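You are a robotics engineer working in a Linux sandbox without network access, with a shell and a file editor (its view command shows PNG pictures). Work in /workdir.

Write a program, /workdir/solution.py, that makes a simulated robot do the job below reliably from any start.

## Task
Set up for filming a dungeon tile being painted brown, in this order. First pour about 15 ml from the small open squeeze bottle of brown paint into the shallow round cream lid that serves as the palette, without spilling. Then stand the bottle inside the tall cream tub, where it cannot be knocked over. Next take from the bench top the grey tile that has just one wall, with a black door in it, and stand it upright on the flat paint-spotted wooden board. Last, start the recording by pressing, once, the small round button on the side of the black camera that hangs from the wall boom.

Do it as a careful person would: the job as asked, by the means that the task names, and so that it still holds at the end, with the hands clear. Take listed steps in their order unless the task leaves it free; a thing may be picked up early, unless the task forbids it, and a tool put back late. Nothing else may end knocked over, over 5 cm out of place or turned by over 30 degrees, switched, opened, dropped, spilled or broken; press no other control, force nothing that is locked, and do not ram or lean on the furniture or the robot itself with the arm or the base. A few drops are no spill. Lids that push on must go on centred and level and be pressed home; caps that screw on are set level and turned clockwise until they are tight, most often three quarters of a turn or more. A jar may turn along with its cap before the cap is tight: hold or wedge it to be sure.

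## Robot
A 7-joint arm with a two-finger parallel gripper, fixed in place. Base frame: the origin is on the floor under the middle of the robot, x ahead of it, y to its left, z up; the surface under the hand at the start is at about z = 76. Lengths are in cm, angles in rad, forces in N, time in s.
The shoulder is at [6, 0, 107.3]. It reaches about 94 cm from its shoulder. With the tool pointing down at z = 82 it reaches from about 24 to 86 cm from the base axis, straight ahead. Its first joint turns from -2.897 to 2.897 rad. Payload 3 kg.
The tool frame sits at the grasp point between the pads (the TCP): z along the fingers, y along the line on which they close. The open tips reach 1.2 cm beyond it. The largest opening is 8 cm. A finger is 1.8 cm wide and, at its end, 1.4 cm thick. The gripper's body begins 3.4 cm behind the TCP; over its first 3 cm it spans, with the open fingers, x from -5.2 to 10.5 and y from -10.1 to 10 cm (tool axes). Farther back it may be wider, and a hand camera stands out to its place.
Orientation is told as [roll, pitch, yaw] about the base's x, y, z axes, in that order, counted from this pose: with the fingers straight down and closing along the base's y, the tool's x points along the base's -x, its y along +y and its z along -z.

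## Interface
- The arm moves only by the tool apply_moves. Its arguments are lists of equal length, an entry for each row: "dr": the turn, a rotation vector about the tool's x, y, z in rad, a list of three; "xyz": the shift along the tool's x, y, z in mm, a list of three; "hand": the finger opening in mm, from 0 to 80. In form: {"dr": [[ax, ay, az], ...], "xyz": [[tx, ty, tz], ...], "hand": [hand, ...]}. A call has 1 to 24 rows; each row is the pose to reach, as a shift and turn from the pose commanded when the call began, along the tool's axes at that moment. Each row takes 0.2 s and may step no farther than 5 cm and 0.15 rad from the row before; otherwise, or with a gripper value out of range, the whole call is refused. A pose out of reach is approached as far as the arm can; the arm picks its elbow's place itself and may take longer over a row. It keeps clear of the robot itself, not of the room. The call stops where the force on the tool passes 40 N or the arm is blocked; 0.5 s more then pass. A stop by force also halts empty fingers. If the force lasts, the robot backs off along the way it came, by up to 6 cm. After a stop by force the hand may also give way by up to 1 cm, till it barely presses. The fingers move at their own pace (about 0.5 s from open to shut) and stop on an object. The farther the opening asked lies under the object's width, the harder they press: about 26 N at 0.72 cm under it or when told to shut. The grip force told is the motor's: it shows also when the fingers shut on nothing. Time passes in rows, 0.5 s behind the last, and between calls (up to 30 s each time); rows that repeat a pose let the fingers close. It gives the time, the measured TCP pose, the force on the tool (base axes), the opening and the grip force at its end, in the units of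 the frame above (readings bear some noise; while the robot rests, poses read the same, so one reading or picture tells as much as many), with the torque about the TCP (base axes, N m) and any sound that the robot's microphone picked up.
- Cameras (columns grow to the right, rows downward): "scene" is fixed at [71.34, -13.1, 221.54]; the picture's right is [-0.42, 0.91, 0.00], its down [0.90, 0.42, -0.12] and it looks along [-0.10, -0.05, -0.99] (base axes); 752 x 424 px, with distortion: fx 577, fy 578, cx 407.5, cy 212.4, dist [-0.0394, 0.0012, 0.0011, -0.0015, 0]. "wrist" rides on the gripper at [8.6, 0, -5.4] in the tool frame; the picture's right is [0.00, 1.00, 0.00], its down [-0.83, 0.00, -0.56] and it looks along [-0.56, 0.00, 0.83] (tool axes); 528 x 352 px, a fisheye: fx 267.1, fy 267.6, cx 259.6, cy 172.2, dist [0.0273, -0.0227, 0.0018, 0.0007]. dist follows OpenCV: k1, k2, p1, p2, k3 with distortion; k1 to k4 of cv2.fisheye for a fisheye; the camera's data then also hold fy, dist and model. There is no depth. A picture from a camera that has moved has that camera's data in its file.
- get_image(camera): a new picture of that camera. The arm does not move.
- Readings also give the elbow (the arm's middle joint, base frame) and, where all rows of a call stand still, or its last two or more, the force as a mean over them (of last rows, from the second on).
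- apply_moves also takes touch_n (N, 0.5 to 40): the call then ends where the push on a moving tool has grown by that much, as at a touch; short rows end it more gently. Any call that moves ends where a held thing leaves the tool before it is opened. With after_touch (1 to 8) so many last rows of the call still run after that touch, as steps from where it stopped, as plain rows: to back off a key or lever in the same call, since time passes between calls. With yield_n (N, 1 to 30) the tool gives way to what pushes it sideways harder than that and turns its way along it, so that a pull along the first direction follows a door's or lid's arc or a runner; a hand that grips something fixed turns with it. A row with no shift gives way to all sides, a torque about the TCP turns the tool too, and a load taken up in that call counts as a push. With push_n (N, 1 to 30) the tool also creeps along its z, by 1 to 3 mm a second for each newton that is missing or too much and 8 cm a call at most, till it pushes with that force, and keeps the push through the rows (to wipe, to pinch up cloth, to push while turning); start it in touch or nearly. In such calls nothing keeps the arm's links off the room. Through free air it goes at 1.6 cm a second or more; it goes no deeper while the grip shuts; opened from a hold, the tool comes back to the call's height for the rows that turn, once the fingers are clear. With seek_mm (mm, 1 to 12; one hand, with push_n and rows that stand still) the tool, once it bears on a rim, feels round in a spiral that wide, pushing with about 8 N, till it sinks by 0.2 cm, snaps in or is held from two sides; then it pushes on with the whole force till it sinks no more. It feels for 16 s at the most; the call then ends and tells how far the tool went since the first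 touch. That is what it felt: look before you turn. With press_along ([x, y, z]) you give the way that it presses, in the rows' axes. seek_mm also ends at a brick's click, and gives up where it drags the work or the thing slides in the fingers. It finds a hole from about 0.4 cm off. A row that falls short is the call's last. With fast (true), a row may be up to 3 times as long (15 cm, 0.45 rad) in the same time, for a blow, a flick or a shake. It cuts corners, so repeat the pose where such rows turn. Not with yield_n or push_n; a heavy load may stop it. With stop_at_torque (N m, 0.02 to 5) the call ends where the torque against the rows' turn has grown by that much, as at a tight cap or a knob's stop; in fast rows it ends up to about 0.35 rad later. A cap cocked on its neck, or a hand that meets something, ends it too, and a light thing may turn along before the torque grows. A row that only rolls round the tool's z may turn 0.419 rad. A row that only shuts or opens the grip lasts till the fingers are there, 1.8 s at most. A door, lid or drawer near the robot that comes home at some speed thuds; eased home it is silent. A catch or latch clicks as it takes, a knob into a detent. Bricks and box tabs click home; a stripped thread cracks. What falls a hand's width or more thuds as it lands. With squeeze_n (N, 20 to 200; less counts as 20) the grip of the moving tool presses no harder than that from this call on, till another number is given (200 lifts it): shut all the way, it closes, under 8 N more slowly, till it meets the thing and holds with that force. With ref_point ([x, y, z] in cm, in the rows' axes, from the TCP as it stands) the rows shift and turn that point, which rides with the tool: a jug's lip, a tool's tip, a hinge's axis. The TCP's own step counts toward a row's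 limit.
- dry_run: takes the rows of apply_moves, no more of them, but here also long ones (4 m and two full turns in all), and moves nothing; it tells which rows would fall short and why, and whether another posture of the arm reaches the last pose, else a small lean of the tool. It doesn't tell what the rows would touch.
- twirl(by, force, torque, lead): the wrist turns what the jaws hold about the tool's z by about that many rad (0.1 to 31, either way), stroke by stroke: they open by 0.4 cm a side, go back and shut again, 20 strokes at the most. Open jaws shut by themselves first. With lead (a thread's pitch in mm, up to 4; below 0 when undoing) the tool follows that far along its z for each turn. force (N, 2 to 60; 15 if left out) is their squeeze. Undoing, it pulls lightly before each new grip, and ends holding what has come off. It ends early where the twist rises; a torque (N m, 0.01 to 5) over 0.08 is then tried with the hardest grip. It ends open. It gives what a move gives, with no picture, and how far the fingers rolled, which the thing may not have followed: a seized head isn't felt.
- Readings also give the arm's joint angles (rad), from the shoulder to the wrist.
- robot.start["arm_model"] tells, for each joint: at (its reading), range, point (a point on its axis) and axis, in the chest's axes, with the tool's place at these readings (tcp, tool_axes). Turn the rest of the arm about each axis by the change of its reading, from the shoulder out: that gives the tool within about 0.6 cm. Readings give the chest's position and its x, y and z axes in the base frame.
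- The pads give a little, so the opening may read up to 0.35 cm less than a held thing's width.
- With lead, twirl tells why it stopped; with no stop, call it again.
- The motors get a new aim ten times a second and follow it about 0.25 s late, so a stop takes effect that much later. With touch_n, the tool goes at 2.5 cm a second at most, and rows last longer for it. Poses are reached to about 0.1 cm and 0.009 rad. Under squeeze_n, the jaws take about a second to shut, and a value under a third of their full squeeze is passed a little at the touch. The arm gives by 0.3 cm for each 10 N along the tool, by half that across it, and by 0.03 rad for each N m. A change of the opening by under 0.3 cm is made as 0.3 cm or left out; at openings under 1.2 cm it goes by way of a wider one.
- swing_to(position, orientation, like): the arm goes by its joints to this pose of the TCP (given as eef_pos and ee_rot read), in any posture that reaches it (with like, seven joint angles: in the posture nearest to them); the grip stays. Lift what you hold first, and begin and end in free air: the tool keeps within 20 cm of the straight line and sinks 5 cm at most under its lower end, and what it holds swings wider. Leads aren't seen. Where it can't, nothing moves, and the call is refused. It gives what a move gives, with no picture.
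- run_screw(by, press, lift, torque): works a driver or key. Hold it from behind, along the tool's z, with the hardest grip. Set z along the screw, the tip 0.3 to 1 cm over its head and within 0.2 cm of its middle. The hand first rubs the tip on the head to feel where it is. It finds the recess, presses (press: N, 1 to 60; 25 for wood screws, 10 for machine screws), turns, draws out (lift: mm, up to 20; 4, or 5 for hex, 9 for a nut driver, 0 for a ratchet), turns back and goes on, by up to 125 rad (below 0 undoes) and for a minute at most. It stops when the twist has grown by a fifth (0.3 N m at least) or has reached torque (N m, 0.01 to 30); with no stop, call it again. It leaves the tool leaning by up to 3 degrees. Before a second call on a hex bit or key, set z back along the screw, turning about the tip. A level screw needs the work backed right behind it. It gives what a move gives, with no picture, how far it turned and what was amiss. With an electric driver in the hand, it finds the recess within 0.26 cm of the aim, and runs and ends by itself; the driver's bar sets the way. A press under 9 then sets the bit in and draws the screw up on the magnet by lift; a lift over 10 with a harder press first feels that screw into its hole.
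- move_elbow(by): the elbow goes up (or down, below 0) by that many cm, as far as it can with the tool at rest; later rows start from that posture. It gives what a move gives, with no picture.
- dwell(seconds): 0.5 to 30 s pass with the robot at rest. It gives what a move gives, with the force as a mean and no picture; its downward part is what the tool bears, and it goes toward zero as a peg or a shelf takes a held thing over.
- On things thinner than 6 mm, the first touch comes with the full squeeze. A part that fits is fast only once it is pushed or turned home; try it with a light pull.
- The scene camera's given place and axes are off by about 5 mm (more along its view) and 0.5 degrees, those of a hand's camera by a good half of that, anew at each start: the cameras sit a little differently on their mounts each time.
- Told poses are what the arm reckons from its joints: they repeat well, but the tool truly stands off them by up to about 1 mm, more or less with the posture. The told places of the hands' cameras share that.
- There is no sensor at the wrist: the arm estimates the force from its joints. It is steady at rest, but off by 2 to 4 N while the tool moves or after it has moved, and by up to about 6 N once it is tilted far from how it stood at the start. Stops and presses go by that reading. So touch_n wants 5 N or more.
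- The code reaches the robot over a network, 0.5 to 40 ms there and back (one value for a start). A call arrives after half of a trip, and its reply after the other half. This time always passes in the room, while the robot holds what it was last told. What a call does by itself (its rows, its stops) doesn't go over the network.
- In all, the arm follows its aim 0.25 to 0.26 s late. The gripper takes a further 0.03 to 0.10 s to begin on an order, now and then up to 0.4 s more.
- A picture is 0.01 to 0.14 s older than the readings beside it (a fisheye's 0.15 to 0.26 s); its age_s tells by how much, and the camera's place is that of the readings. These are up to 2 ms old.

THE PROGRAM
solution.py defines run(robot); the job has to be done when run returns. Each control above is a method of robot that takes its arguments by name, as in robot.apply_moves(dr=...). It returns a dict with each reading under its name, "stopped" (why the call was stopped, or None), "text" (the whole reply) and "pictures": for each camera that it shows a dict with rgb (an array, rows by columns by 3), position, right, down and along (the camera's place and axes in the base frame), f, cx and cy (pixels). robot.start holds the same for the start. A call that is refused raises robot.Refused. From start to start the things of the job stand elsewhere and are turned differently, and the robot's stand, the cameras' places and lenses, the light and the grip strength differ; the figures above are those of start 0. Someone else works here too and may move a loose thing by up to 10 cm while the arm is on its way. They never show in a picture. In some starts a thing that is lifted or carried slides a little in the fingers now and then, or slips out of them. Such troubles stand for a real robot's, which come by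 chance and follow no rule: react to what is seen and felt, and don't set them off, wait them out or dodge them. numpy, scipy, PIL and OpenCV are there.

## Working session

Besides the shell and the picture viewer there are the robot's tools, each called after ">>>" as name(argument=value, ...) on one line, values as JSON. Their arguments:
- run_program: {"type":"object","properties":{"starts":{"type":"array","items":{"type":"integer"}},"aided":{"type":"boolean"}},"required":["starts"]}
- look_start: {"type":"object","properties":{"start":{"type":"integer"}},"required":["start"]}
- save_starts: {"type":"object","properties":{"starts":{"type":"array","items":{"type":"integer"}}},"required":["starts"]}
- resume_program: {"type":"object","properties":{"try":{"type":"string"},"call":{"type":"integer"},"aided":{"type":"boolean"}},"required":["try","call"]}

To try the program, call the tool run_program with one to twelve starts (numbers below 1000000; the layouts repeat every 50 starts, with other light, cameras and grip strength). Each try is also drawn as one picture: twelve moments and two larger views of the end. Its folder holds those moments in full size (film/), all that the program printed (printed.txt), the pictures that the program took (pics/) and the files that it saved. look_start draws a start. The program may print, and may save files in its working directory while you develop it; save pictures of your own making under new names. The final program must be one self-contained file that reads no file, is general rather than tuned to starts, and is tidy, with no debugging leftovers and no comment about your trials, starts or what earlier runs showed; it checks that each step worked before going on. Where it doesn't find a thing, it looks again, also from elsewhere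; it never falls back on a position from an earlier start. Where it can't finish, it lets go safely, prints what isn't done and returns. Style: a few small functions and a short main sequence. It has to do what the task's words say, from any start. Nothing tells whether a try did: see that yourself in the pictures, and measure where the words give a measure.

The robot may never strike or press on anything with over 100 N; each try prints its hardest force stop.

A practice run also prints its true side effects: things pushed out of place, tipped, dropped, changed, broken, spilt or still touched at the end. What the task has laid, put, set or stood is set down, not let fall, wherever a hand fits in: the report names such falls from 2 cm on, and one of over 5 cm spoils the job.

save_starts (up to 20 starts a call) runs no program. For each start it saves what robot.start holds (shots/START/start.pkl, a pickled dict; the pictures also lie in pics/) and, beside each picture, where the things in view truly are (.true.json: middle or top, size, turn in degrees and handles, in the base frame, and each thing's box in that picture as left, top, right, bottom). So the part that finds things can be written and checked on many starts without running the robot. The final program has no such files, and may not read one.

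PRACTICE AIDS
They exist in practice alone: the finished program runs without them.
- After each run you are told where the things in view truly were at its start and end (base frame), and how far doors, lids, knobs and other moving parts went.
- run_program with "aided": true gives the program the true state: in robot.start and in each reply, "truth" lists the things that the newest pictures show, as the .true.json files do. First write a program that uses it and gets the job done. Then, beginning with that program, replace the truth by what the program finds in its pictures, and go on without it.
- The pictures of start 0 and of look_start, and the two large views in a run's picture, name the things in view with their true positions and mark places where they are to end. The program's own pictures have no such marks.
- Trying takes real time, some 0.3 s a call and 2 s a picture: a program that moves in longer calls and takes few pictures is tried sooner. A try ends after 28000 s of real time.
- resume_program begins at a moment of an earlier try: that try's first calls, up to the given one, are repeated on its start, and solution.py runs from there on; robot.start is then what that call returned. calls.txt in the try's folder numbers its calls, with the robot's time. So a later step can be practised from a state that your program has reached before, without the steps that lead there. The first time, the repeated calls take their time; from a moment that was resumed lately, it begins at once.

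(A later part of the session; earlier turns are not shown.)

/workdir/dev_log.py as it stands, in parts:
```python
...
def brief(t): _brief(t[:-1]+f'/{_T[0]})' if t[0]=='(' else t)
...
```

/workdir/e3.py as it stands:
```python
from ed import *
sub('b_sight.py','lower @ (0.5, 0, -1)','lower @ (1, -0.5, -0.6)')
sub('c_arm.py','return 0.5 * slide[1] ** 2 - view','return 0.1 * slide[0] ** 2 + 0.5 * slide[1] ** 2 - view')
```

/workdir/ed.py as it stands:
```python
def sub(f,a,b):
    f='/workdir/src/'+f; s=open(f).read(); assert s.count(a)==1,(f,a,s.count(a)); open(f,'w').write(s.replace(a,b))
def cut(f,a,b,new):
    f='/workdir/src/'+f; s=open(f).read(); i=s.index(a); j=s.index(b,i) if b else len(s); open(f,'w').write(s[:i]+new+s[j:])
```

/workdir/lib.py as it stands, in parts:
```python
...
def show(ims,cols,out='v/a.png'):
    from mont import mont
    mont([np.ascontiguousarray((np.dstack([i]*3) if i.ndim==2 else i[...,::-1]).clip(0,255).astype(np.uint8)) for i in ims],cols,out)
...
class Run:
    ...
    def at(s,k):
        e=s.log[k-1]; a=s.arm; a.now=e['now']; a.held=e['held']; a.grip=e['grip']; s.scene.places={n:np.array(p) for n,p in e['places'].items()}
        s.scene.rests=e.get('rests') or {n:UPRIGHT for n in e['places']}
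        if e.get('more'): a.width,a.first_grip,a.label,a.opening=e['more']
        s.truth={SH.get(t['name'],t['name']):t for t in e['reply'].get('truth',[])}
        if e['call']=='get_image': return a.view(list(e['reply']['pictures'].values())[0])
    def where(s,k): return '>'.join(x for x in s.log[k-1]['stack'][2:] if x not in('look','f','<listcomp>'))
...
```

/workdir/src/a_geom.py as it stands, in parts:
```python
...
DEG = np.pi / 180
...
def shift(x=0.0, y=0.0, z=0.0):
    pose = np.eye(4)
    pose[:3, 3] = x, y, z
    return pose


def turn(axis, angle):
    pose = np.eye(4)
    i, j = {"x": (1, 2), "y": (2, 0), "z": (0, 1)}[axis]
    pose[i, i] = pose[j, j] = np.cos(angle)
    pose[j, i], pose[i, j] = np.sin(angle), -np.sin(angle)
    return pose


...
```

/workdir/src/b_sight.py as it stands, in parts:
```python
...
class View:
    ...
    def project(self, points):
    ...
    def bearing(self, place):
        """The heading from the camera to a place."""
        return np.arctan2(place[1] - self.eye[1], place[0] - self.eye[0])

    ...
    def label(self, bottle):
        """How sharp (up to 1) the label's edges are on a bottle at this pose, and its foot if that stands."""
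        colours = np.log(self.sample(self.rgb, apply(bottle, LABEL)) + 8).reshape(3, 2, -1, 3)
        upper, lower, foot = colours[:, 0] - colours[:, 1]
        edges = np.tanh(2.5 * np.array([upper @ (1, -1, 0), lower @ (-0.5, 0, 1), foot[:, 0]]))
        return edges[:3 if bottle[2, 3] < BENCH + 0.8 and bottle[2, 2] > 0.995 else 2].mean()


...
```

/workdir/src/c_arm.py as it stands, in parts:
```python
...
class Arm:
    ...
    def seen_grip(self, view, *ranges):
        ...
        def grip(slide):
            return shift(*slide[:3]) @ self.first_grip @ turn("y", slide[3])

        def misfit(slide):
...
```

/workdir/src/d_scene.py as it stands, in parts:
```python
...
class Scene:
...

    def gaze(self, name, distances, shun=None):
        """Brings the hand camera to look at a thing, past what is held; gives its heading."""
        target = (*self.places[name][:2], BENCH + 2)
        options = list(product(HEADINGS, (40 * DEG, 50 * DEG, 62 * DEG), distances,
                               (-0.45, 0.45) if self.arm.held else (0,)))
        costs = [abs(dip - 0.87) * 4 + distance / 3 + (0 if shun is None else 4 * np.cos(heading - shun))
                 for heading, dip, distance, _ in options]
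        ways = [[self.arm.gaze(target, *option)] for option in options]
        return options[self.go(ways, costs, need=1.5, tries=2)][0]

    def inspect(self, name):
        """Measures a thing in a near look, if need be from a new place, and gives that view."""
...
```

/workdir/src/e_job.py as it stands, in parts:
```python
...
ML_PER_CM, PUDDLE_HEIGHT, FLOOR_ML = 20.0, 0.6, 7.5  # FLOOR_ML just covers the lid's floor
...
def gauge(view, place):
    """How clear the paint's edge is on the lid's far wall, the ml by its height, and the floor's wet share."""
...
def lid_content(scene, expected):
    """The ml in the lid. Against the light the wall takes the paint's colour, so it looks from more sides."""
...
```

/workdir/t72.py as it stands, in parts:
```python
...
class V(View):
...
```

```bash
cd /workdir && cat src/e_job.py
```

```text
# ---------------------------------------------------------------- taking and setting down

def take(scene, name, grips, costs, width):
    """Picks a thing up with the best of these grips (tool poses in the thing's frame)."""
    arm = scene.arm

    def way(grip):
        tool = scene.pose(name) @ grip
        return [tool @ shift(z=-back) for back in (11, 8, 5, 2.5, 0)] + [shift(z=up) @ tool for up in (3, 6)]

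    opening = min(8.0, 2.5 * width + 1)
    for _ in range(4):
        arm.open(opening)
        grip, = scene.reach(name, way, list(product(grips)), costs)
        arm.move(way(grip)[2])
        if not scene.confirm(name):
            continue
        poses = way(grip)
        if not arm.move(poses[4], touch_n=10):
            arm.open(0)
            if abs(arm.now["finger_gap"] - width) < 0.45:
                arm.width, arm.grip = arm.now["finger_gap"], grip
                if name == "bottle":
                    arm.first_grip = arm.grip = turn("z", -np.arctan2(grip[1, 2], grip[0, 2])) @ grip
                    arm.first_grip = arm.grip = arm.seen_grip(
                        arm.look(), np.arange(-1.2, 1.3, 0.2), (-0.15, 0.15), np.arange(-0.3, 0.4, 0.1), [0])
                arm.held = name
                arm.move(poses[-1], step=1.5)
                return
            arm.open(opening)
        brief(f"missed {name} {arm.now['finger_gap']}")
        arm.move(poses[0])
        scene.search(name)
    raise Trouble(f"the {name} can't be gripped")


def set_down(scene, goal):
    """Lowers the held thing till it stands at the pose goal, lets go and draws the hand up."""
    arm, name = scene.arm, scene.arm.held
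    above, tool = arm.pose, goal @ arm.grip
    if arm.move(shift(z=2.5) @ tool, touch_n=6):
        arm.move(above)
        raise Trouble(f"the {name} met something on its way down")
    touched = arm.move(shift(z=-0.3) @ tool, step=0.25, touch_n=5)
    note("down", touched, (arm.pose - tool)[:3, 3].round(2), arm.now["force"])
    arm.open(min(8.0, arm.width + 2.8))
    scene.places[name] = np.array([goal[0, 3], goal[1, 3], np.arctan2(goal[1, 0], goal[0, 0])])
    scene.rests[name] = shift(z=goal[2, 3] - BENCH)
    arm.move(shift(z=4) @ tool, step=1)
    arm.move(shift(z=4) @ tool @ shift(z=-7))


def lowering(goal, grip):
    """The tool's way down to where the held thing has the pose goal, and its way out."""
    tool = goal @ grip
    return [shift(z=z) @ tool for z in (6, 3, 0)] + [shift(z=4) @ tool @ shift(z=-back) for back in (0, 3.5, 7)]


def free_hand(scene):
    """Looks for what has slipped out of the hand, or stands what it holds where it came from."""
    arm, name = scene.arm, scene.arm.held
    if arm.lost():
        scene.places[name][:2] = arm.pose[:2, 3]
        arm.open(8)
        scene.search(name)
    elif name:
        goals = [standing([*scene.places[name][:2], heading]) for heading in HEADINGS]
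        set_down(scene, goals[scene.go([lowering(goal, arm.grip) for goal in goals])])


def attempt(step, scene, *arguments, tries=4):
    """Does a step; after a trouble it begins again with the hand free."""
    for count in range(tries):
        try:
            if count:
                free_hand(scene)
            return step(scene, *arguments)
        except (Trouble, scene.arm.robot.Refused) as trouble:
            brief(f"TROUBLE {trouble}"[:70])
            if count == tries - 1:
                raise


# ---------------------------------------------------------------- the bottle

ML_PER_CM, PUDDLE_HEIGHT, FLOOR_ML = 20.0, 0.6, 7.5  # FLOOR_ML just covers the lid's floor
ENOUGH = 12.0  # the thick paint heaps up in the middle: its edge reads this once about 14 ml are in
FIRST_TILT, LEAST_STEP, ML_PER_DEGREE = 86.8, 1.2, 2.3


def hold_bottle(scene):
    """Takes the bottle by its shoulder, anew if it has slid far in the fingers."""
    arm = scene.arm
    if arm.held and (np.array(apart(arm.grip, arm.first_grip)) > (0.6, 20 * DEG)).any():
        brief("regrip")
        free_hand(scene)
    if not arm.held:
        grips = [shift(z=8.0) @ leaning(heading, lean * DEG) for lean in (46, 35) for heading in HEADINGS]
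        take(scene, "bottle", grips, np.repeat([0, 2.5], len(HEADINGS)), 2 * BOTTLE_RADIUS)


def pouring(lid, heading, height, tilt):
    """The pose of the bottle that has its lip over the lid's middle at this tilt."""
    height = max(height, BOTTLE_HEIGHT * np.cos(tilt) + 1.05 * np.sin(tilt) + 2.5)
    return (shift(*lid[:3, 3]) @ turn("z", heading) @ shift(0.9, 0, height) @ turn("y", tilt)
            @ shift(-MOUTH_RADIUS, 0, -BOTTLE_HEIGHT))


def steepest_fall(view, image, lid, radii, heights):
    """The (radius, height) on this line at which the image falls most on the lid's far side, and by how much."""
    line = np.transpose(np.broadcast_arrays(radii, heights))
    values = view.sample(image, apply(lid, [rings(circle, count=150)[np.r_[-20:21]] for circle in line])).mean(1)
    fall = -np.gradient(gaussian_filter1d(values, 2))
    steps = np.arange(len(line)) - fall.argmax()
    weights = np.maximum(fall - 0.6 * fall.max(), 1e-9) * (abs(steps) < 12)
    return *(weights @ line / weights.sum()), np.ptp(np.interp((-15, 12), steps, values))


def gauge(view, place):
    """How clear the paint's edge is on the lid's far wall, the ml by its height, and the floor's wet share."""
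    lid = standing([*place[:2], view.bearing(place)])
    warmth = view.tint[..., 1].copy()
    wet = np.float32((warmth > 0.7) | (view.rgb.min(2) > 200))
    floor = rings((0.5, PUDDLE_HEIGHT), (1.3, PUDDLE_HEIGHT), (1.7, PUDDLE_HEIGHT)) + (0.6, 0, 0)
    rim = steepest_fall(view, view.rgb[..., 0].copy(), lid, LID_RIM + np.linspace(-0.4, 0.4, 33), LID_HEIGHT)[0]
    _, level, clear = steepest_fall(view, warmth, lid @ shift(rim - LID_RIM), LID_BORE, np.linspace(-0.3, 1.6, 96))
    return clear, ML_PER_CM * (level - LID_FLOOR), view.sample(wet, apply(lid, floor)[None]).mean()


def lid_content(scene, expected):
    """The ml in the lid. Against the light the wall takes the paint's colour, so it looks from more sides."""
    readings = []
    while len(readings) < 3 and max(readings, default=[0])[0] < 0.57:
        if readings:
            scene.gaze("lid", (17, 21, 26), heading)
        view = scene.inspect("lid")
        heading = view.bearing(scene.places["lid"])
        readings.append(gauge(view, scene.places["lid"]))
    brief("ml " + " ".join(f"{a:.1f}/{c * 100:.0f}" + (f"/{w:.1f}" if w < 0.9 else "") for c, a, w in readings))
    clear, amount, _ = max(readings)
    wet = max(share for _, _, share in readings)
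    return FLOOR_ML * wet if wet < 0.75 else amount if clear > 0.5 else max(FLOOR_ML, expected)


def pour_portion(scene, tilt):
    """Holds the bottle at a tilt over the lid till it stops running; ends with the lid in view beside it."""
    arm = scene.arm

    def way(heading, roll, height, away):
        lid, angles = scene.pose("lid"), (42, 52, 62, 72, 80, tilt)
        poses = [pouring(lid, heading, height, angle * DEG) @ turn("z", roll) @ arm.grip for angle in angles]
        back = np.r_[-poses[-1][:2, 2] / np.linalg.norm(poses[-1][:2, 2]), 0.4] * away  # out from under the camera
        poses[:3] = [shift(*back * share) @ pose for share, pose in zip((1, 1, 0.5), poses)]
        aside = (np.linalg.inv(poses[0]) @ lid)[1, 3]
        return [poses[0] @ shift(y=aside - np.copysign(7, aside))] + poses[1:]

    hold_bottle(scene)
    options = list(product(HEADINGS, (-0.3, 0.3, -0.6, 0.6, -0.9, 0.9), (4.4, 6.5, 8.5), (0, 10)))
    moves = [apart(arm.pose, way(*option)[0])[1] > 0.1 for option in options]  # the same way pours alike
    option = scene.reach("lid", way, options, np.abs(options) @ (0, 1, 1, 0.3) + 3 * np.array(moves), tries=2)
    note("pour option", np.round(option, 2))
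    poses = way(*option)
    try:
        arm.move(*poses[1:-1], swivel=0.08)
        for _ in range(3):
            scene.watch("lid")
            if not scene.passable(way(*option)[-1:], "lid"):
                raise Trouble("the bottle has slid too far in the fingers")
            if apart(arm.pose, way(*option)[-1])[1] > 0.5 * DEG:
                arm.move(way(*option)[-1], swivel=0.05)
            arm.wait(4)
        brief(f"({arm.lean(arm.joints)[0] / DEG:.1f})")
    finally:
        arm.move(poses[4], poses[3], swivel=0.08, rest=5)
        arm.move(poses[2], poses[1], swivel=0.08, rest=5)
    arm.move(poses[0], step=1.5)


def pour(scene):
    """Tilts the bottle a little farther each time, till the lid holds about 15 ml."""
    tilt, amount = FIRST_TILT, 0.0
    while tilt < 115:
        attempt(pour_portion, scene, tilt)
        amount = attempt(lid_content, scene, amount)
        if amount > ENOUGH:
            return
        step = LEAST_STEP + max(0, FLOOR_ML - 1 - amount) / ML_PER_DEGREE
        tilt, amount = tilt + step, amount + step * ML_PER_DEGREE
    raise Trouble("the lid doesn't fill")


def stow_bottle(scene):
    """Lowers the bottle into the tub as deep as the fingers, which don't fit in, allow."""
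    arm = scene.arm

    def goal(heading, short):
        tips = apply(arm.grip, box((-0.9, 0.9), [0], [1.1]))[:, 2].min()
        return standing([*scene.places["tub"][:2], heading]) @ shift(-short, 0, max(TUB_FLOOR, TUB_HEIGHT + 0.5 - tips))

    def way(*option):
        return [goal(*option) @ shift(x, 0, 8.3) @ arm.grip for x in (-6, 0)] + lowering(goal(*option), arm.grip)

    hold_bottle(scene)
    options = list(product(HEADINGS, (0, 0.8)))
    option = scene.reach("tub", way, options, [3 * short for _, short in options])
    arm.move(way(*option)[1])
    scene.watch("tub")
    arm.move(way(*option)[1])
    set_down(scene, goal(*option))


def stow(scene):
    """Stands the bottle in the tub and makes sure that the tub still stands round it."""
    attempt(stow_bottle, scene)
    scene.inspect("tub")
    if np.linalg.norm((scene.places["tub"] - scene.places["bottle"])[:2]) > 3:
        raise Trouble("the bottle isn't in the tub")


# ---------------------------------------------------------------- the tile

def tile_grips(rest):
    """Grips on the top of the wall or, where that lies on the bench, across the tile; and their width."""
    leans = np.array([0, -15, 15, -30, 30, -38, 38, -45, 45, -52, 52, -60, 60]) * DEG
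    if abs(rest[2, 0]) < 0.5:
        grips, width = [shift(WALL_MIDDLE, 0, 4.8) @ leaning(side * np.pi / 2, lean)
                        for lean in leans for side in (-1, 1)], WALL_THICKNESS
    else:
        grips, width = [shift(0.7, 0, 4.3) @ leaning(heading, lean)
                        for lean in leans for heading in (0, np.pi)], TILE_WIDTH
    return [grip for grip in grips if (rest @ grip)[2, 2] < -0.45], width


def move_tile(scene):
    arm = scene.arm

    def goal(heading):
        return scene.pose("board") @ turn("z", heading) @ shift(z=BOARD_HEIGHT)

    def way(heading, grip):
        return [shift(z=9) @ goal(heading) @ grip] + lowering(goal(heading), grip)

    def cost(grip):
        possible = arm.plan([way(heading, grip) for heading in HEADINGS], need=0)
        return 1.5 * np.arccos(-grip[2, 2]) + (0 if len(possible) > 5 else 3 if possible else 30)

    grips, width = tile_grips(scene.rests["tile"])
    scene.avoid("board")
    take(scene, "tile", grips, [cost(grip) for grip in grips], width)
    heading, grip = scene.reach("board", way, list(product(HEADINGS, [arm.grip])))
    arm.move(way(heading, grip)[1])
    scene.watch("board")
    set_down(scene, goal(heading))
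    scene.inspect("tile")
    scene.inspect("board")
    if scene.rests["tile"][2, 2] < 0.9 or not scene.over_board("tile", 3):
        raise Trouble("the tile doesn't stand on the board")


# ---------------------------------------------------------------- the button

def brightest(views, poses, middle, bright, dark, costs=0.0):
    """The one of these poses of the camera at which a circle about middle is brighter than others."""
    total = 0
    for view in views:
        light = [view.sample(view.light, (apply(turn("y", np.pi / 2), rings((radius, 0), count=20)) + middle)
                             @ poses[:, :3, :3].swapaxes(1, 2) + poses[:, None, :3, 3])
                 for radius in (bright, *dark)]
        total += np.tanh(3 * (light[0] - np.max(light[1:], 0))).mean(1) / len(views)
    return poses[np.argmax(total - costs)], total[np.argmax(total - costs)]


def find_button(views, camera):
    """The camera's pose near this one by the button's bright ring and the knob's cap, and how clear the ring is."""
    for reach, count, pull in ((2.5, 41, 0.03), (0.15, 7, 0)):
        line = np.linspace(-reach, reach, count)
        steps = box(line, line, line[abs(line) < 0.3])
        camera, ring = brightest(views, np.array([camera @ shift(*step) for step in steps]), BUTTON,
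                                 0.47, (0.2, 0.8), pull * (steps ** 2).sum(1))
    angles = np.arange(-15, 16) * DEG
    poses = np.array([camera @ shift(*BUTTON) @ turn("z", angle) @ shift(*-BUTTON) for angle in angles])
    camera, cap = brightest(views, poses, KNOB, 0.15, (0.5,), 3 * angles ** 2)
    note("ring", round(ring, 2), "cap", round(cap, 2))
    return camera, ring


def presses(eye):
    """Tool poses in the camera's frame that put a corner of the shut fingers on the button, and their costs."""
    fingers = solid([box((-0.9, 0.9), (-1.42, 1.42), (-0.5, 1.15)),
                     np.r_[box((-0.9, 0.9), (-1.5, 1.5), [-0.5]), box((-0.9, 0.9), (-2.7, 2.7), [-2.1])]], 8)
    tools, costs = [], []
    for heading, dip, spin in product((-16, -8, 0, 15, 30), (-30, -15, 0, 15, 30, 45), range(0, 360, 15)):
        tool = leaning(heading * DEG, (90 - dip) * DEG) @ turn("z", spin * DEG)
        corners = apply(tool, box((-0.8, 0.8), (-1.3, 1.3), [1.15]))
        second, lead = corners[np.argsort(corners[:, 0])[-2:]]
        tool = shift(*(BUTTON - lead)) @ tool
        beside = apply(tool, fingers) - KNOB
        room = np.linalg.norm(beside[beside[:, 0] > -0.4, 1:], axis=1).min() - KNOB_RADIUS
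        sight = BUTTON - apply(tool @ shift(z=-6), eye)
        square = sight[0] / np.linalg.norm(sight)
        if room > 0.3 and lead[0] - second[0] > 0.15 and square > 0.6:
            tools.append(tool)
            costs.append(-6 * room - 6 * square)
    return tools, np.array(costs)


def press_button(scene):
    """Finds the button in two looks and presses it in one stroke."""
    arm = scene.arm
    arm.open(0)
    tools, costs = presses(arm.eye)

    def way(camera, tool):
        return [camera @ tool @ shift(0, -3, -8), camera @ tool @ shift(0, 2, -5), camera @ shift(-3) @ tool]

    camera = scene.pose("camera")
    tool = tools[scene.go([way(camera, tool) for tool in tools], costs + RANDOM.random(len(costs)), need=0.3)]
    views = [scene.look()]
    arm.move(way(find_button(views, camera)[0], tool)[1], touch_n=12)
    views.append(scene.look())
    camera, clear = find_button(views, camera)
    brief(f"button {apply(camera, BUTTON).round(2)} yaw {np.arctan2(camera[1, 0], camera[0, 0]) / DEG:.0f} q {clear:.2f}")
    back = [arm.pose, way(camera, tool)[0]]
    if clear < 0.72:
        scene.places["camera"] = fit("camera", views + [scene.look("scene")], scene.places["camera"], any_yaw=False)[0]
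    elif not arm.move(way(camera, tool)[2], touch_n=12):
        scene.places["camera"] = np.array([*camera[:2, 3], np.arctan2(camera[1, 0], camera[0, 0])])
        arm.move(camera @ shift(1.0) @ tool, step=0.2, touch_n=10)
        brief(f"depth {(np.linalg.inv(camera) @ arm.pose - tool)[:3, 3].round(2)} {arm.now.get('heard')}")
        arm.move(way(camera, tool)[2])
    arm.move(*back)


def start_recording(scene):
    """Presses the button; tries again only if it hasn't clicked."""
    before = scene.arm.clicks
    for _ in range(4):
        try:
            press_button(scene)
        except Trouble as trouble:
            print("At the button:", trouble)
        if scene.arm.clicks > before:
            return
    raise Trouble("the button doesn't click")


# ---------------------------------------------------------------- the job

STEPS = [("find the things", Scene.survey),
         ("pour the paint", pour),
         ("stand the bottle in the tub", stow),
         ("stand the tile on the board", lambda scene: attempt(move_tile, scene)),
         ("start the recording", start_recording)]


def withdraw(scene):
    """Stands what is still held back on the bench and folds the arm."""
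    arm = scene.arm
    if arm.lost():
        arm.open(8)
    free_hand(scene)
    arm.travel(FOLDED + [np.clip(arm.joints[0], -1.5, 1.5), 0, 0, 0, 0, 0, 0])


def run(robot):
    scene = Scene(Arm(robot))
    for number, (_, step) in enumerate(STEPS):
        try:
            step(scene)
        except (Trouble, robot.Refused) as trouble:
            print(f"Stopped, as {trouble}. Not done:", "; ".join(task for task, _ in STEPS[number:]))
            break
    try:
        attempt(withdraw, scene, tries=2)
    except (Trouble, robot.Refused) as trouble:
        print("The arm stays where it is, as", trouble)
```

```bash
cd /workdir && cat t82.py && cat ed.py && cat mk.sh && cat dev_log.py && cat lib.py && ls runs 2>/dev/null | tail -5; ls
```

```text
from lib import *
D=pickle.load(open('v/inhand.pkl','rb'))
class V(View):
    def __init__(s,e):
        s.camera=e['cam']; s.eye=e['eye']; s.axes=np.array([s.camera[k] for k in('right','down','along')]); s.rgb=s.camera['rgb'].astype(np.float32)
def label(v,b,ub):
    c=np.log(v.sample(v.rgb,apply(b,LABEL))+8).reshape(3,2,-1,3); up,lo,ft=c[:,0]-c[:,1]
    e=np.tanh(2.5*np.array([up@(1,-1,-ub),lo@(-0.5,0,1),ft[:,0]]))
    return e[:3 if b[2,3]<BENCH+0.8 and b[2,2]>0.995 else 2].mean()
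Z=np.linspace(0.8,6.2,28); ST=np.array([1,-1])[:,None,None,None]*np.array((0.03,0.07))[:,None]+1.6
def flanks(v,b):
    eye=(v.eye-b[:3,3])@b[:3,:3]
    a=np.arctan2(eye[1],eye[0])+np.array([-1,1])[:,None,None]*np.arccos(1.6/np.hypot(*eye[:2]))
    P=np.stack(np.broadcast_arrays(ST*np.cos(a),ST*np.sin(a),Z),-1)
    c=np.log(v.sample(v.rgb,apply(b,P.reshape(2,-1,3)))+8)
    return np.tanh(1.5*np.linalg.norm(c[0]-c[1],axis=1)).mean()
def track(seq,ub=0,k=0,w=0,px=1):
    out=[]
    for e in seq:
        v=V(e); T=e['T']
        if e['first']: first=shift(z=8)@leaning(0,np.arccos(-T[2,2])); last=np.zeros(4); ranges=(np.arange(-1.2,1.3,0.2),(-0.15,0.15),np.arange(-0.3,0.4,0.1),[0])
        else: ranges=([0],(-0.15,0.15),np.arange(-0.4,1.5,0.2),np.arange(-9,40,3)*DEG)
        kk=0 if e['first'] else k
        grip=lambda s:shift(s[0]+kk*s[2],s[1],s[2])@first@turn('y',s[3])
        mis=lambda s:0.1*s[0]**2+0.5*s[1]**2+0.3*(s[3]-last[3])**2-label(v,T@np.linalg.inv(grip(s)),ub)
        S=np.array(list(product(*ranges))); vals=np.array([mis(s) for s in S]); st=S[vals.argmin()]
        b=minimize(mis,st,method='Nelder-Mead',options={'initial_simplex':[st,*st+np.diag(np.ptp(S,axis=0)/20)],'xatol':2e-3})
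        far=(abs(S[:,3]-b.x[3])>6*DEG)|(abs(S[:,0]-b.x[0])>0.6); rival=vals[far].min(); x=b.x; g=grip(x)
        if w:
            G=lambda s:grip(x+s[:4]*(1,1,1,0 if e['first'] else 1))@turn('x',s[4])
            def mis2(s):
                P=T@np.linalg.inv(G(s)); return px*s[0]**2*(not e['first'])-label(v,P,ub)-w*flanks(v,P)
            st=min(([dx,dy,0,0,dr] for dx in(0,) for dy in(-0.15,-0.075,0,0.075,0.15) for dr in(-0.03,-0.015,0,0.015,0.03)),key=lambda s:mis2(np.array(s))); st=np.array(st,float)
            s=minimize(mis2,st,method='Nelder-Mead',options={'initial_simplex':[st,*st+np.diag([0.12,0.04,0.04,0.015,0.01])],'xatol':2e-3}).x
            x=x+s[:4]*(1,1,1,0 if e['first'] else 1)
        g=grip(x*(1,0,1,1))
        if e['first']: first=g
        else: last=x
        P=T@np.linalg.inv(g); t=e['t']
        out.append((e['k'],np.degrees(np.arccos(min(1,P[2,2])))-t['tilt'],np.linalg.norm(apply(P,(0,0,5.05))-t['centre']),b.fun,rival,x[3]/DEG,'watch' in e['where'] and 'pour' in e['where'] and t['tilt']>78,x[2]))
    return np.array(out)
if __name__=='__main__':
  for opt in eval(sys.argv[1]):
    R=[(f,track(s,**opt)) for f,s in D if s]
    A=np.concatenate([r for _,r in R]); w=(A[:,6]>0)&(A[:,2]<0.75); sl=w&((A[:,5]>3)|(A[:,7]>0.25))
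    print(opt,'gross',int((A[:,2]>0.75).sum()),'tilt still',A[w&~sl,1].mean().round(2),A[w&~sl,1].std().round(2),'slid',A[sl,1].mean().round(2),A[sl,1].std().round(2),'range',A[w,1].min().round(1),A[w,1].max().round(1),'score',np.percentile(-A[:,3],[0,2,50]).round(2),'margin',np.percentile(A[:,4]-A[:,3],[0,2,10,50]).round(2))
    print('   ',[(f,r[r[:,2]>0.75,0].astype(int).tolist()[:5]) for f,r in R if (r[:,2]>0.75).any()],flush=True)
def sub(f,a,b):
    f='/workdir/src/'+f; s=open(f).read(); assert s.count(a)==1,(f,a,s.count(a)); open(f,'w').write(s.replace(a,b))
def cut(f,a,b,new):
    f='/workdir/src/'+f; s=open(f).read(); i=s.index(a); j=s.index(b,i) if b else len(s); open(f,'w').write(s[:i]+new+s[j:])
cat src/[a-z]_*.py $1 > solution.py; python3 -m py_compile solution.py; wc -l solution.py

# ---- development wrapper: logs every call
import pickle,time,traceback,sys
_run=run
class _Rec:
    def __init__(s,robot): s.r=robot; s.start=robot.start; s.Refused=robot.Refused; s.log=[]; s.now=robot.start; s.seen={}; s.hand={}; s.was=False; s.note(robot.start)
    def note(s,r):
        for t in r.get('truth',[]):
            c=np.array(t['centre']); o=s.seen.get(t['name'])
            if o is not None and 'clear mix' not in t['name'] and 'on the roll' not in t['name'] and sum(u['name']==t['name'] for u in r['truth'])==1 and np.linalg.norm(c-o)>0.25 and not any(k in t['name'] and _S and _S[0].arm.held==n for k,n in (('stone paint bottle','bottle'),('single','tile'))):
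                (note if any(k in t['name'] for k in ('stone paint bottle','single')) and s.was else brief)(f"MOVED {t['name']} {o}->{c} tilt {t.get('tilt')} call {len(s.log)}")
            s.seen[t['name']]=c
            if t['name']=='earth stone paint bottle': _T[0]=t.get('tilt')
            a=_S[0].arm if _S else None
            if a and a.held and {'bottle':'earth stone paint bottle','tile':'single doorway tile'}[a.held]==t['name']:
                P=a.pose@np.linalg.inv(a.grip); d=a.pose[:3,:3].T@(c-apply(P,(0,0,5.05 if a.held=='bottle' else 2.9)))
                d=np.r_[d,(t.get('tilt',0)-np.degrees(np.arccos(min(1,P[2,2]))))/8]
                note('inhand',len(s.log),d.round(2))
                if abs(d-s.hand.setdefault(a.held,d)).max()>0.35: brief(f"SLID {a.held} {len(s.log)} {(d*(1,1,1,8)).round(1)}"); s.hand[a.held]=d
    def __getattr__(s,n):
        def f(**k):
            st=[x.name for x in traceback.extract_stack()[:-1] if x.filename.endswith('solution.py')]
            try: r=getattr(s.r,n)(**k)
            except s.Refused as e: brief(f'REFUSED {n} {str(e)[:80]}'); raise
            if n!='get_image':
                s.now=r
                if r['stopped']: (note if 'as much as was asked' in r['stopped'] and st[-2] in ('set_down','press_button') else brief)(f"STOP {len(s.log)+1} {st[-2]} {r['stopped'][:75]}")
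                if r.get('heard') and 'press_button' not in st: brief(f'SOUND {len(s.log)+1} {st[-2]} '+str(r['heard']))
            a=_S[0].arm if _S else None
            if a and a.held: s.was=True
            if a and not a.held: s.hand={}
            if a and 'move_tile' in st and not a.held and 'set_down' not in st and n!='get_image' and 'take' in st: s.was=False
            s.log.append(dict(call=n,args=k,stack=st,now=s.now,reply=r,held=a and a.held,grip=a and a.grip,places={n:np.array(p) for n,p in _S[0].places.items()} if _S else {},rests=dict(_S[0].rests) if _S else {},more=a and (a.width,a.first_grip,None,a.opening)))
            if n=='get_image': s.note(r)
            return r
        return f
_S=[]; _T=[None]; _brief=brief
def brief(t): _brief(t[:-1]+f'/{_T[0]})' if t[0]=='(' else t)
_init=Scene.__init__
def _i(self,arm): _init(self,arm); _S.append(self)
Scene.__init__=_i
def run(robot):
    rec=_Rec(robot); t=time.process_time()
    try: _run(rec)
    except Exception as e: note(traceback.format_exc()); brief('EXC '+repr(e)+' '+'>'.join(x.name for x in traceback.extract_tb(e.__traceback__)[2:]))
    print(' | '.join(BRIEF),'| cpu',round(time.process_time()-t)); open('notes.txt','w').write(chr(10).join(NOTES))
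    pickle.dump((rec.start,rec.log,_S and (_S[0].heights,_S[0].cups)),open('log.pkl','wb'))
import glob,types,pickle,json,time,sys
for f in sorted(glob.glob('/workdir/src/[a-y]_*.py')): exec(compile(open(f).read(),f,'exec'))
from truth import truth,bench,start,rz,SH
import vis
def fake(st): return types.SimpleNamespace(start=st)
def draw(view,name,place,im=None,rest=UPRIGHT,col=(255,0,255)):
    im=view.camera['rgb'].copy() if im is None else im
    for c,p in SHAPES[name]: cv2.polylines(im,[view.outline(apply(standing(place)@rest,p))],True,col,1,cv2.LINE_AA,4)
    return im
def wrap(a,p=360): return (a+p/2)%p-p/2
def true_place(s,n):
    if n=='camera':
        b=bench(s)
        if b is None: return None
        y=b[1]+np.arctan2(-.94,.33); return np.array([*(b[0]-rz(y)@BUTTON)[:2],y])
    t=truth(s)[n]; return np.array([*t['centre'][:2],t['yaw']*DEG])
def load_run(folder,with_start=True):
    st,log=pickle.load(open(folder+'/log.pkl','rb')); arm=Arm(fake(st)); V=[]
    if with_start: V=[('s0',arm.view(st['pictures']['scene'])),('w0',arm.view(st['pictures']['wrist']))]
    for n,now,r in log:
        arm.now=now; arm.opening=now['finger_gap']
        V.append((n,arm.view(list(r['pictures'].values())[0])))
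    return arm,V
def show(ims,cols,out='v/a.png'):
    from mont import mont
    mont([np.ascontiguousarray((np.dstack([i]*3) if i.ndim==2 else i[...,::-1]).clip(0,255).astype(np.uint8)) for i in ims],cols,out)
def offline_scene(s):
    f=sorted(glob.glob(f'runs/013_start{s}'))[-1]
    arm,V=load_run(f,False); sc=Scene(arm)
    ok=sc.take_stock([v for n,v in V[1::2]],[v for n,v in V[2::2]])
    return sc,ok,V
def height_picture(sc,half=55,k=5):
    c=sc.middle[:2].round().astype(int); H=np.pad(sc.heights,60)[c[0]+175-half:c[0]+175+half,c[1]+175-half:c[1]+175+half]
    im=cv2.applyColorMap((np.sqrt(H/42)*255).astype(np.uint8),cv2.COLORMAP_TURBO)[...,::-1]
    im=cv2.resize(np.ascontiguousarray(im),None,fx=k,fy=k,interpolation=0)
    P=lambda p:(int((p[1]-c[1]+half+.5)*k),int((p[0]-c[0]+half+.5)*k))
    for n,p in sc.places.items(): cv2.circle(im,P(p),int(THINGS.get(n,4)*k),(255,255,255),1); cv2.putText(im,n[:3],P(p),0,.4,(255,255,255))
    for p in sc.cups: cv2.circle(im,P(p),4*k,(255,0,255),1)
    return im
class Run:
    def __init__(s,folder):
        s.start,s.log,extra=pickle.load(open('runs/'+folder+'/log.pkl','rb')); s.arm=Arm(fake(s.start)); s.scene=Scene(s.arm)
        if extra: s.scene.heights,s.scene.cups=extra
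        s.pics=[k+1 for k,e in enumerate(s.log) if e['call']=='get_image']
    def at(s,k):
        e=s.log[k-1]; a=s.arm; a.now=e['now']; a.held=e['held']; a.grip=e['grip']; s.scene.places={n:np.array(p) for n,p in e['places'].items()}
        s.scene.rests=e.get('rests') or {n:UPRIGHT for n in e['places']}
        if e.get('more'): a.width,a.first_grip,a.label,a.opening=e['more']
        s.truth={SH.get(t['name'],t['name']):t for t in e['reply'].get('truth',[])}
        if e['call']=='get_image': return a.view(list(e['reply']['pictures'].values())[0])
    def where(s,k): return '>'.join(x for x in s.log[k-1]['stack'][2:] if x not in('look','f','<listcomp>'))
    def picture(s,k,lines=True):
        v=s.at(k); im=v.camera['rgb'].copy()
        if lines:
            for n,p in s.scene.places.items():
                if n!=s.arm.held and (np.r_[p[:2],80]-v.eye)@v.axes[2]>3: draw(v,n,p,im,s.scene.rests[n])
            if s.arm.held:
                for c,p in SHAPES[s.arm.held]: cv2.polylines(im,[v.outline(apply(s.arm.pose@np.linalg.inv(s.arm.grip),p))],True,(0,255,0),1,cv2.LINE_AA,4)
        cv2.putText(im,f'{k} {s.where(k)}',(20,14),0,0.45,(255,255,0)); return cv2.resize(im,(528,352))
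def crop(v,p,half=45,k=4):
    u,w=v.project([*p[:2],77]).round().astype(int); im=np.pad(v.camera['rgb'],((half,half),(half,half),(0,0)))[w:w+2*half,u:u+2*half]
    return cv2.resize(im,None,fx=k,fy=k,interpolation=cv2.INTER_CUBIC)
def unroll(v,place):
    away=np.arctan2(*(place[:2]-v.eye[:2])[::-1])+np.linspace(-1.2,1.2,240)[:,None]
    z=np.linspace(2.8,-0.6,171)
    wall=np.stack(np.broadcast_arrays(LID_BORE*np.cos(away),LID_BORE*np.sin(away),z),-1)+(*place[:2],BENCH)
    im=v.sample(v.rgb,wall).transpose(1,0,2).copy()
    for h in (0.25,1.0,1.75): im[int(round((2.8-h)*50)),::20]=(255,0,255)
    return cv2.resize(im,(360,256))
def side_view(v,p):
    a=np.arctan2(*(v.eye[:2]-p[:2])[::-1])+np.linspace(-1.3,1.3,90)[None]; z=np.linspace(10,2,321)[:,None]
    pts=np.stack(np.broadcast_arrays(1.5*np.cos(a),1.5*np.sin(a),z),-1)+(*p[:2],BENCH)
    im=(v.sample(v.rgb,pts)*1.6).clip(0,255)
    for h in range(3,10): im[(10-h)*40,:6]=(255,0,255)
    return im
note=brief=print
def binding(arm,way,q):
    worst=(99,)
    for i,p in enumerate(way):
        q,ok=arm.solve(p[None],q.reshape(1,7),8); c,rad=arm.body(q); d,j=arm.obstacles.query(c[0]); d=d-rad; b=np.argmin(d)
        d2=c[0,:,2]-BENCH+1-rad
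        if d[b]<worst[0]: worst=(d[b].round(1),'step',i,'ball',int(b),(arm.obstacles.data[j[b]]-(0,0,76)).round().tolist())
        if d2.min()<worst[0]: worst=(d2.min().round(1),'step',i,'ball',int(np.argmin(d2)),'bench')
    return worst
def survey_views(s):
    f=sorted(g for g in glob.glob(f'runs/*_start{s}') if os.path.exists(g+'/log.pkl') and (g[5:8]>='032' or g[5:8] in('013','028')))
    if not f: return None
    f=f[-1]
    if f[5:8]=='013': arm,V=load_run(f,False); V=[v for n,v in V[1:]]
    else: r=Run(f[5:]); arm=r.arm; V=[r.at(k) for k in r.pics if r.where(k)=='survey']
    return arm,V
import os
054_start35
054_start36
054_start37
054_start38
054_start39
__pycache__
base.py
dev_dump.py
dev_log.py
dev_restore.py
dev_world.py
e1.py
e2.py
e3.py
ed.py
ex1.py
ex10.py
ex11.py
ex12.py
ex13.py
ex14.py
ex15.py
ex2.py
ex3.py
ex4.py
ex5.py
ex6.py
ex7.py
ex8.py
ex9.py
kin.py
lib.py
lst.py
m1.py
m2.py
m3.py
m4.py
m5.py
m6.py
m7.py
mk.sh
mont.py
o1.txt
o2.txt
par.sh
pics
runs
rv.py
shots
solution.py
src
src_v1
start0
t1.py
t10.py
t11.py
t12.py
t13.py
t14.py
t15.py
t16.py
t17.py
t18.py
t19.py
t2.py
t20.py
t21.py
t22.py
t23.py
t24.py
t25.py
t26.py
t27.py
t28.py
t29.py
t3.py
t30.py
t31.py
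t32.py
t33.py
t34.py
t35.py
t35.sh
t36.py
t37.py
t38.py
t39.py
t4.py
t40.py
t41.py
t42.py
t43.py
t44.py
t45.py
t46.py
t47.py
t48.py
t49.py
t5.py
t50.py
t51.py
t52.py
t53.py
t54.py
t55.py
t56.py
t57.py
t58.py
t59.py
t6.py
t60.py
t61.py
t62.py
t63.py
t64.py
t65.py
t66.py
t67.py
t68.py
t69.py
t7.py
t70.py
t71.py
t72.py
t73.py
t74.py
t75.py
t76.py
t77.py
t78.py
t79.py
t8.py
t80.py
t81.py
t82.py
t9.py
truth.py
v
vis.py
which.txt
```

```bash
cd /workdir && export OMP_NUM_THREADS=1 OPENBLAS_NUM_THREADS=1 && python3 - <<'E'
from ed import *
sub('b_sight.py','upper @ (1, -1, 0), lower','upper @ (1, -1, -0.3), lower')
sub('c_arm.py','''            return shift(*slide[:3]) @ self.first_grip @ turn("y", slide[3])
''','''            outward = 0.5 * slide[2] if self.held else 0  # it slides down toward the finger tips
            return shift(outward) @ shift(*slide[:3]) @ self.first_grip @ turn("y", slide[3])
''')
E
cat t67.py; cat t71.py; cat t75.py; cat runs/054_start36/printed.txt
```

```text
from lib import *
note=lambda *a:None
ims=[]
for f in sys.argv[1:]:
    r=Run(f); ks=[k for k in r.pics if r.where(k).endswith('inspect') and 'free' not in r.where(k) and 'lid' in r.log[k]['places']]
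    ks=[k for k in ks if 'side_look' not in r.where(k)][:5]
    for k in (ks+[ks[-1]]*5)[:5]:
        v=r.at(k); p=r.log[k]['places']['lid']; im=v.camera['rgb']
        u=v.project([*p[:2],77.2]); c=cv2.getRectSubPix(im,(120,90),(float(u[0]),float(u[1]))); c=cv2.resize((c*1.4).clip(0,255),None,fx=2.5,fy=2.5,interpolation=cv2.INTER_CUBIC)
        d=np.r_[p[:2],77]-v.eye
        cv2.putText(c,f'{f[-7:]} {k} {gauge(v,p):.1f} dip{np.degrees(np.arcsin(-d[2]/np.linalg.norm(d))):.0f}',(5,14),0,0.5,(255,255,0)); ims.append(c)
show(ims,5)
# cache: lid pictures after portions, with the volume by true tilt
from lib import *
note=lambda *a:None
ml=lambda t:np.interp(t,[79,80,81,82,83,84,85,86,87,88,89,91,95,103],[0,1,2.2,3.7,5.3,7,8.6,10.7,13,15.3,17.6,21.5,27,33])
L=[]
for f in sorted(g for a in sys.argv[1:] for g in glob.glob(f'runs/{a}*')):
    if not os.path.exists(f+'/log.pkl'): continue
    try: r=Run(f[5:])
    except Exception as e: print(f,'skip'); continue
    top=0; seq=[]
    for k in r.pics:
        e=r.log[k-1]; w=r.where(k)
        if e['args']['camera']!='wrist': continue
        T=[t for t in e['reply'].get('truth',[]) if t['name']=='earth stone paint bottle']
        if T and e['held']=='bottle' and 'pour' in w and 'watch' in w: seq.append(T[0]['tilt'])
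        if w.endswith('inspect') and e['held']=='bottle' and 'stow' not in w and k<len(r.log):
            if len(seq)>1: top=max(top,np.mean(seq[-2:]),max(seq)-0.5)
            seq=[]
            v=r.at(k); p=r.log[k]['places']['lid']; t=r.truth.get('lid')
            if t is None or np.linalg.norm(p[:2]-t['centre'][:2])>0.8: continue
            L.append(dict(f=f[5:],k=k,ml=float(ml(top)),top=top,cam=v.camera,eye=v.eye,tint=v.tint,place=p,side='side_look' in w))
pickle.dump(L,open('v/lids.pkl','wb')); print(len(L))
for f in dict.fromkeys(e['f'] for e in L): print(f,[e['top'] for e in L if e['f']==f])
from t72 import *
R=np.array([(e['ml'],*gauge(V(e),e['place'])) for e in L]); R=R[np.argsort(-R[:,1])]
for lo,hi in((0,7.5),(7.5,13.5),(13.5,40)):
    m=(R[:,0]>lo)&(R[:,0]<=hi)&(R[:,1]>0.45); print('  ',' '.join(f'{r[0]:.0f}:{r[2]:.0f}/{r[1]*100:.0f}'+(f'/{r[3]:.1f}' if r[3]<0.9 else '') for r in R[m]))
(86.9/86) | SLID bottle 51 [ -0.5   0.    0.4 -10.7] | follow [ 0.   0.   0.1 12.9] -0.52 | SLID bottle 56 [ 0.1  0.  -0.1 -0.1] | ml 8.3/52 4.4/49 9.5/43 | SLID bottle 62 [-0.1 -0.  -0.1 -2.9] | follow [ 0.   0.2  0.2 14.7] -0.66 | (88.2/87) | SLID bottle 78 [-0.  -0.  -0.2 -0.1] | ml 2.1/49 9.1/58 | (89.0/89) | follow [ 0.   0.1  0.1 17.7] -0.59 | ml 19.2/35 15.6/25/0.8 12.5/41 | (90.2/90) | ml 20.8/40 23.3/26/0.8 14.2/38 | regrip | button [ 61.62  17.93 103.62] yaw -27 q 0.94 | depth [0.1  0.05 0.03] click | cpu 98
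```

```bash
cd /workdir && export OMP_NUM_THREADS=1 OPENBLAS_NUM_THREADS=1 && cat > t83.py <<'E'
from lib import *
note=lambda *a:None
ims=[]
for f in sys.argv[1:]:
    r=Run(f); ks=[k for k in r.pics if r.where(k).endswith('inspect') and 'lid_content' in r.where(k)]
    for k in ks:
        v=r.at(k); p=r.log[min(k,len(r.log)-1)]['places']['lid']; im=v.camera['rgb']
        u=v.project([*p[:2],77.2]); c=cv2.getRectSubPix(im,(120,90),(float(u[0]),float(u[1]))); c=cv2.resize((c*1.3).clip(0,255),None,fx=2.8,fy=2.8,interpolation=cv2.INTER_CUBIC)
        d=np.r_[p[:2],77]-v.eye; g=gauge(v,p)
        cv2.putText(c,f'{f[-2:]} {k} {g[1]:.1f}/{g[0]:.2f} dip{np.degrees(np.arcsin(-d[2]/np.linalg.norm(d))):.0f} h{v.bearing(p)/DEG:.0f}',(5,14),0,0.5,(255,255,0)); ims.append(c)
show(ims,4)
E
python3 t83.py 054_start36
```

```text
(no output)
```

View /workdir/v/a.png

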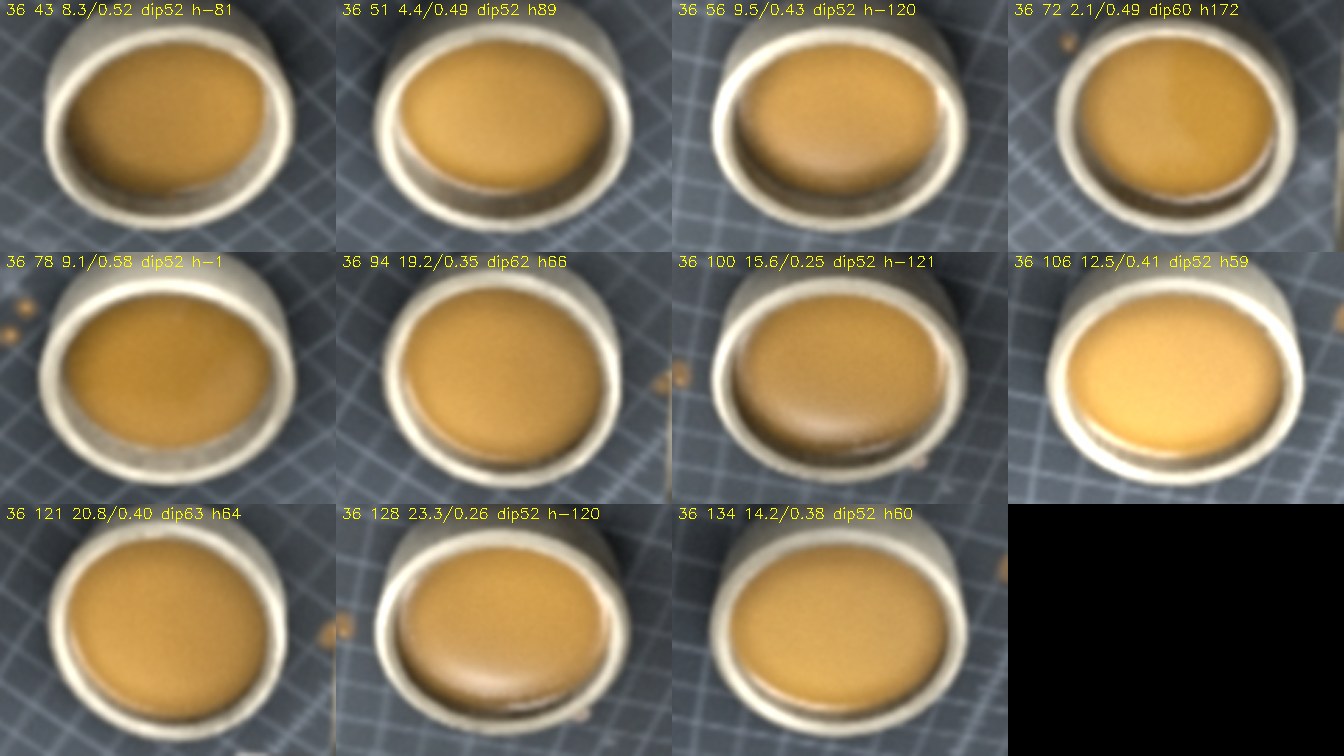

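```bash
cd /workdir && export OMP_NUM_THREADS=1 OPENBLAS_NUM_THREADS=1 && head -20 t72.py && python3 t71.py 04 05 > /dev/null; cat > t84.py <<'E'
from t72 import *
R=np.array([(e['ml'],*gauge(V(e),e['place'])) for e in L]); R=R[np.argsort(-R[:,1])]
print(len(R))
for lo,hi in((7.5,11.5),(11.5,13.6),(13.6,16.5),(16.5,40)):
    m=(R[:,0]>lo)&(R[:,0]<=hi)&(R[:,3]>0.75); print(lo,hi,' '.join(f'{r[2]:.0f}/{r[1]*100:.0f}' for r in R[m]))
E
python3 t84.py
```

```text
from lib import *
note=lambda *a:None
L=[e for e in pickle.load(open('v/lids.pkl','rb')) if e['f']>'035']
class V(View):
    def __init__(s,e):
        s.camera=e['cam']; s.eye=e['eye']; s.axes=np.array([s.camera[k] for k in('right','down','along')]); s.rgb=s.camera['rgb'].astype(np.float32); s.tint=e['tint']
def seat(v,p):
    lid=standing([*p[:2],v.bearing(p)])
    rim=steepest_fall(v,v.rgb[...,0].copy(),lid,LID_RIM+np.linspace(-0.4,0.4,33),LID_HEIGHT)[0]
    return lid@shift(rim-LID_RIM)
if __name__=='__main__':
    ims=[]; S=sorted([e for e in L if 8<e['ml']<22],key=lambda e:e['ml'])[int(sys.argv[1])::2]
    for e in S:
        v=V(e); lid=seat(v,e['place']); z=np.linspace(2.4,-0.4,85); a=np.linspace(-1.1,1.1,90)
        P=np.stack(np.broadcast_arrays(LID_BORE*np.cos(a),LID_BORE*np.sin(a),z[:,None]),-1)
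        im=v.sample(v.rgb,apply(lid,P)); w=np.log((im[...,0]+8)/(im[...,2]+8))
        wm=cv2.applyColorMap((w*170).clip(0,255).astype(np.uint8),cv2.COLORMAP_TURBO)[...,::-1]
        c=cv2.resize(np.hstack([(im*1.4).clip(0,255),wm]).astype(np.uint8),None,fx=1.4,fy=2)
        h=LID_FLOOR+e['ml']/20; cv2.line(c,(110,int((2.4-h)*60)),(142,int((2.4-h)*60)),(255,0,255)); 
        d=np.r_[e['place'][:2],77]-v.eye
182
7.5 11.5 10/73 10/69 10/68 9/68 9/67 8/67 9/67 9/66 8/66 8/66 8/65 8/65 10/65 10/64 10/64 9/63 8/63 10/63 9/63 6/63 8/61 11/61 7/61 7/60 9/60 8/59 10/59 9/57 8/57 5/56 7/56 6/56 7/56 7/56 6/54 10/54 7/52 6/51 5/51 4/50 4/49 10/49 5/47 3/46 9/46 7/45 10/45 3/44 11/41 10/36 25/20
11.5 13.6 11/65 9/65 10/64 11/64 10/63 15/62 9/62 10/62 10/61 10/61 9/61 14/61 10/60 9/58 11/58 9/58 10/57 14/55 13/54 8/53 8/52 9/52 5/52 2/49 4/49 6/44 9/43 9/40 9/39 25/20 24/18 6/5
13.6 16.5 13/69 16/67 15/66 14/65 16/64 14/62 13/62 16/61 14/60 13/57 14/57 10/41 25/27 25/27 25/26
16.5 40 19/67 17/66 17/63 23/61 18/56 18/53 24/52 17/50 15/48 13/41 21/40 14/38 19/35 24/31 25/31 24/28 23/26 16/25 25/9 25/9 25/8 25/7
```

```bash
cd /workdir && export OMP_NUM_THREADS=1 OPENBLAS_NUM_THREADS=1 && python3 - <<'E'
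from ed import *
sub('d_scene.py','''    def gaze(self, name, distances, shun=None):
        """Brings the hand camera to look at a thing, past what is held; gives its heading."""''','''    def gaze(self, name, distances, last=None):
        """Aims the hand camera at a thing, if it can a third of a turn on from the last heading; gives the new one."""''')
sub('d_scene.py','(0 if shun is None else 4 * np.cos(heading - shun))','(0 if last is None else -4 * np.cos(heading - last - 120 * DEG))')
cut('e_job.py','def lid_content','def pour_portion','''def lid_content(scene, expected):
    """The ml in the lid. The paint's edge is clear only on a lit wall; on a shaded one it reads low."""
    readings = []
    for count in range(3):
        view = scene.inspect("lid")
        clear, amount, wet = gauge(view, scene.places["lid"])
        brief(f"ml {amount:.1f}/{clear * 100:.0f}" + (f"/{wet:.1f}" if wet < 0.9 else ""))
        if clear > 0.57:
            return amount if wet > 0.75 else FLOOR_ML * wet
        readings.append((wet, amount if clear > 0.33 else 0))
        if count < 2:
            scene.gaze("lid", (17, 21, 26), view.bearing(scene.places["lid"]))
    wet, amount = np.max(readings, 0)
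    return max(amount, expected, FLOOR_ML) if wet > 0.75 else FLOOR_ML * wet


''')
E
python3 - <<'E'
from t72 import *
R=np.array([(e['ml'],*gauge(V(e),e['place'])) for e in L]); R=R[np.argsort(R[:,0])]
print(' '.join(f'{r[0]:.1f}:{r[2]:.0f}/{r[1]*100:.0f}/{r[3]:.2f}' for r in R if r[0]<8 or r[3]<0.9))
E
```

```text
1.0:9/2/0.26 1.0:25/4/0.00 1.0:25/3/0.18 1.0:9/5/0.14 2.2:-7/21/0.50 2.2:10/2/0.32 2.2:25/3/0.53 2.2:8/6/0.53 2.2:25/2/0.35 2.2:8/28/0.66 2.2:-9/14/0.60 2.2:25/6/0.32 3.0:-9/25/0.64 3.0:-10/13/0.61 3.7:9/7/0.51 3.7:-10/5/0.49 3.7:-10/6/0.64 3.7:25/7/0.69 3.7:-8/35/0.60 3.7:9/2/0.58 3.7:8/38/0.82 3.7:10/3/0.32 3.7:9/6/0.45 3.7:-10/12/0.62 4.5:7/14/0.37 4.5:7/33/0.80 5.3:9/34/0.76 5.3:-10/8/0.47 5.3:9/10/0.44 5.3:9/66/0.84 5.3:8/66/0.96 5.3:9/19/0.50 5.3:10/41/0.89 5.3:9/61/0.97 5.3:6/41/0.82 5.3:8/29/0.52 5.3:-9/17/0.67 5.3:8/57/0.86 5.3:9/31/0.68 5.3:8/63/0.78 5.3:4/25/0.83 5.3:24/6/0.53 6.2:8/66/1.00 6.2:10/70/0.99 7.0:9/67/1.00 7.0:9/46/0.86 7.0:6/46/0.90 7.0:9/30/0.70 7.0:6/55/1.00 7.0:8/44/0.86 7.0:10/69/0.99 7.0:9/71/0.99 8.6:24/23/0.65 10.7:10/54/0.84 10.7:24/27/0.71 10.7:-1/37/0.70 10.7:24/20/0.72 10.7:-3/39/0.60 13.0:25/15/0.45 13.0:24/18/0.76 13.0:11/10/0.45 13.0:9/52/0.89 13.0:6/5/0.76 15.3:25/26/0.88 17.6:15/48/0.83 17.6:25/22/0.65 17.6:16/25/0.84 19.6:23/26/0.83 31.1:7/47/0.70 31.9:14/52/0.74
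```

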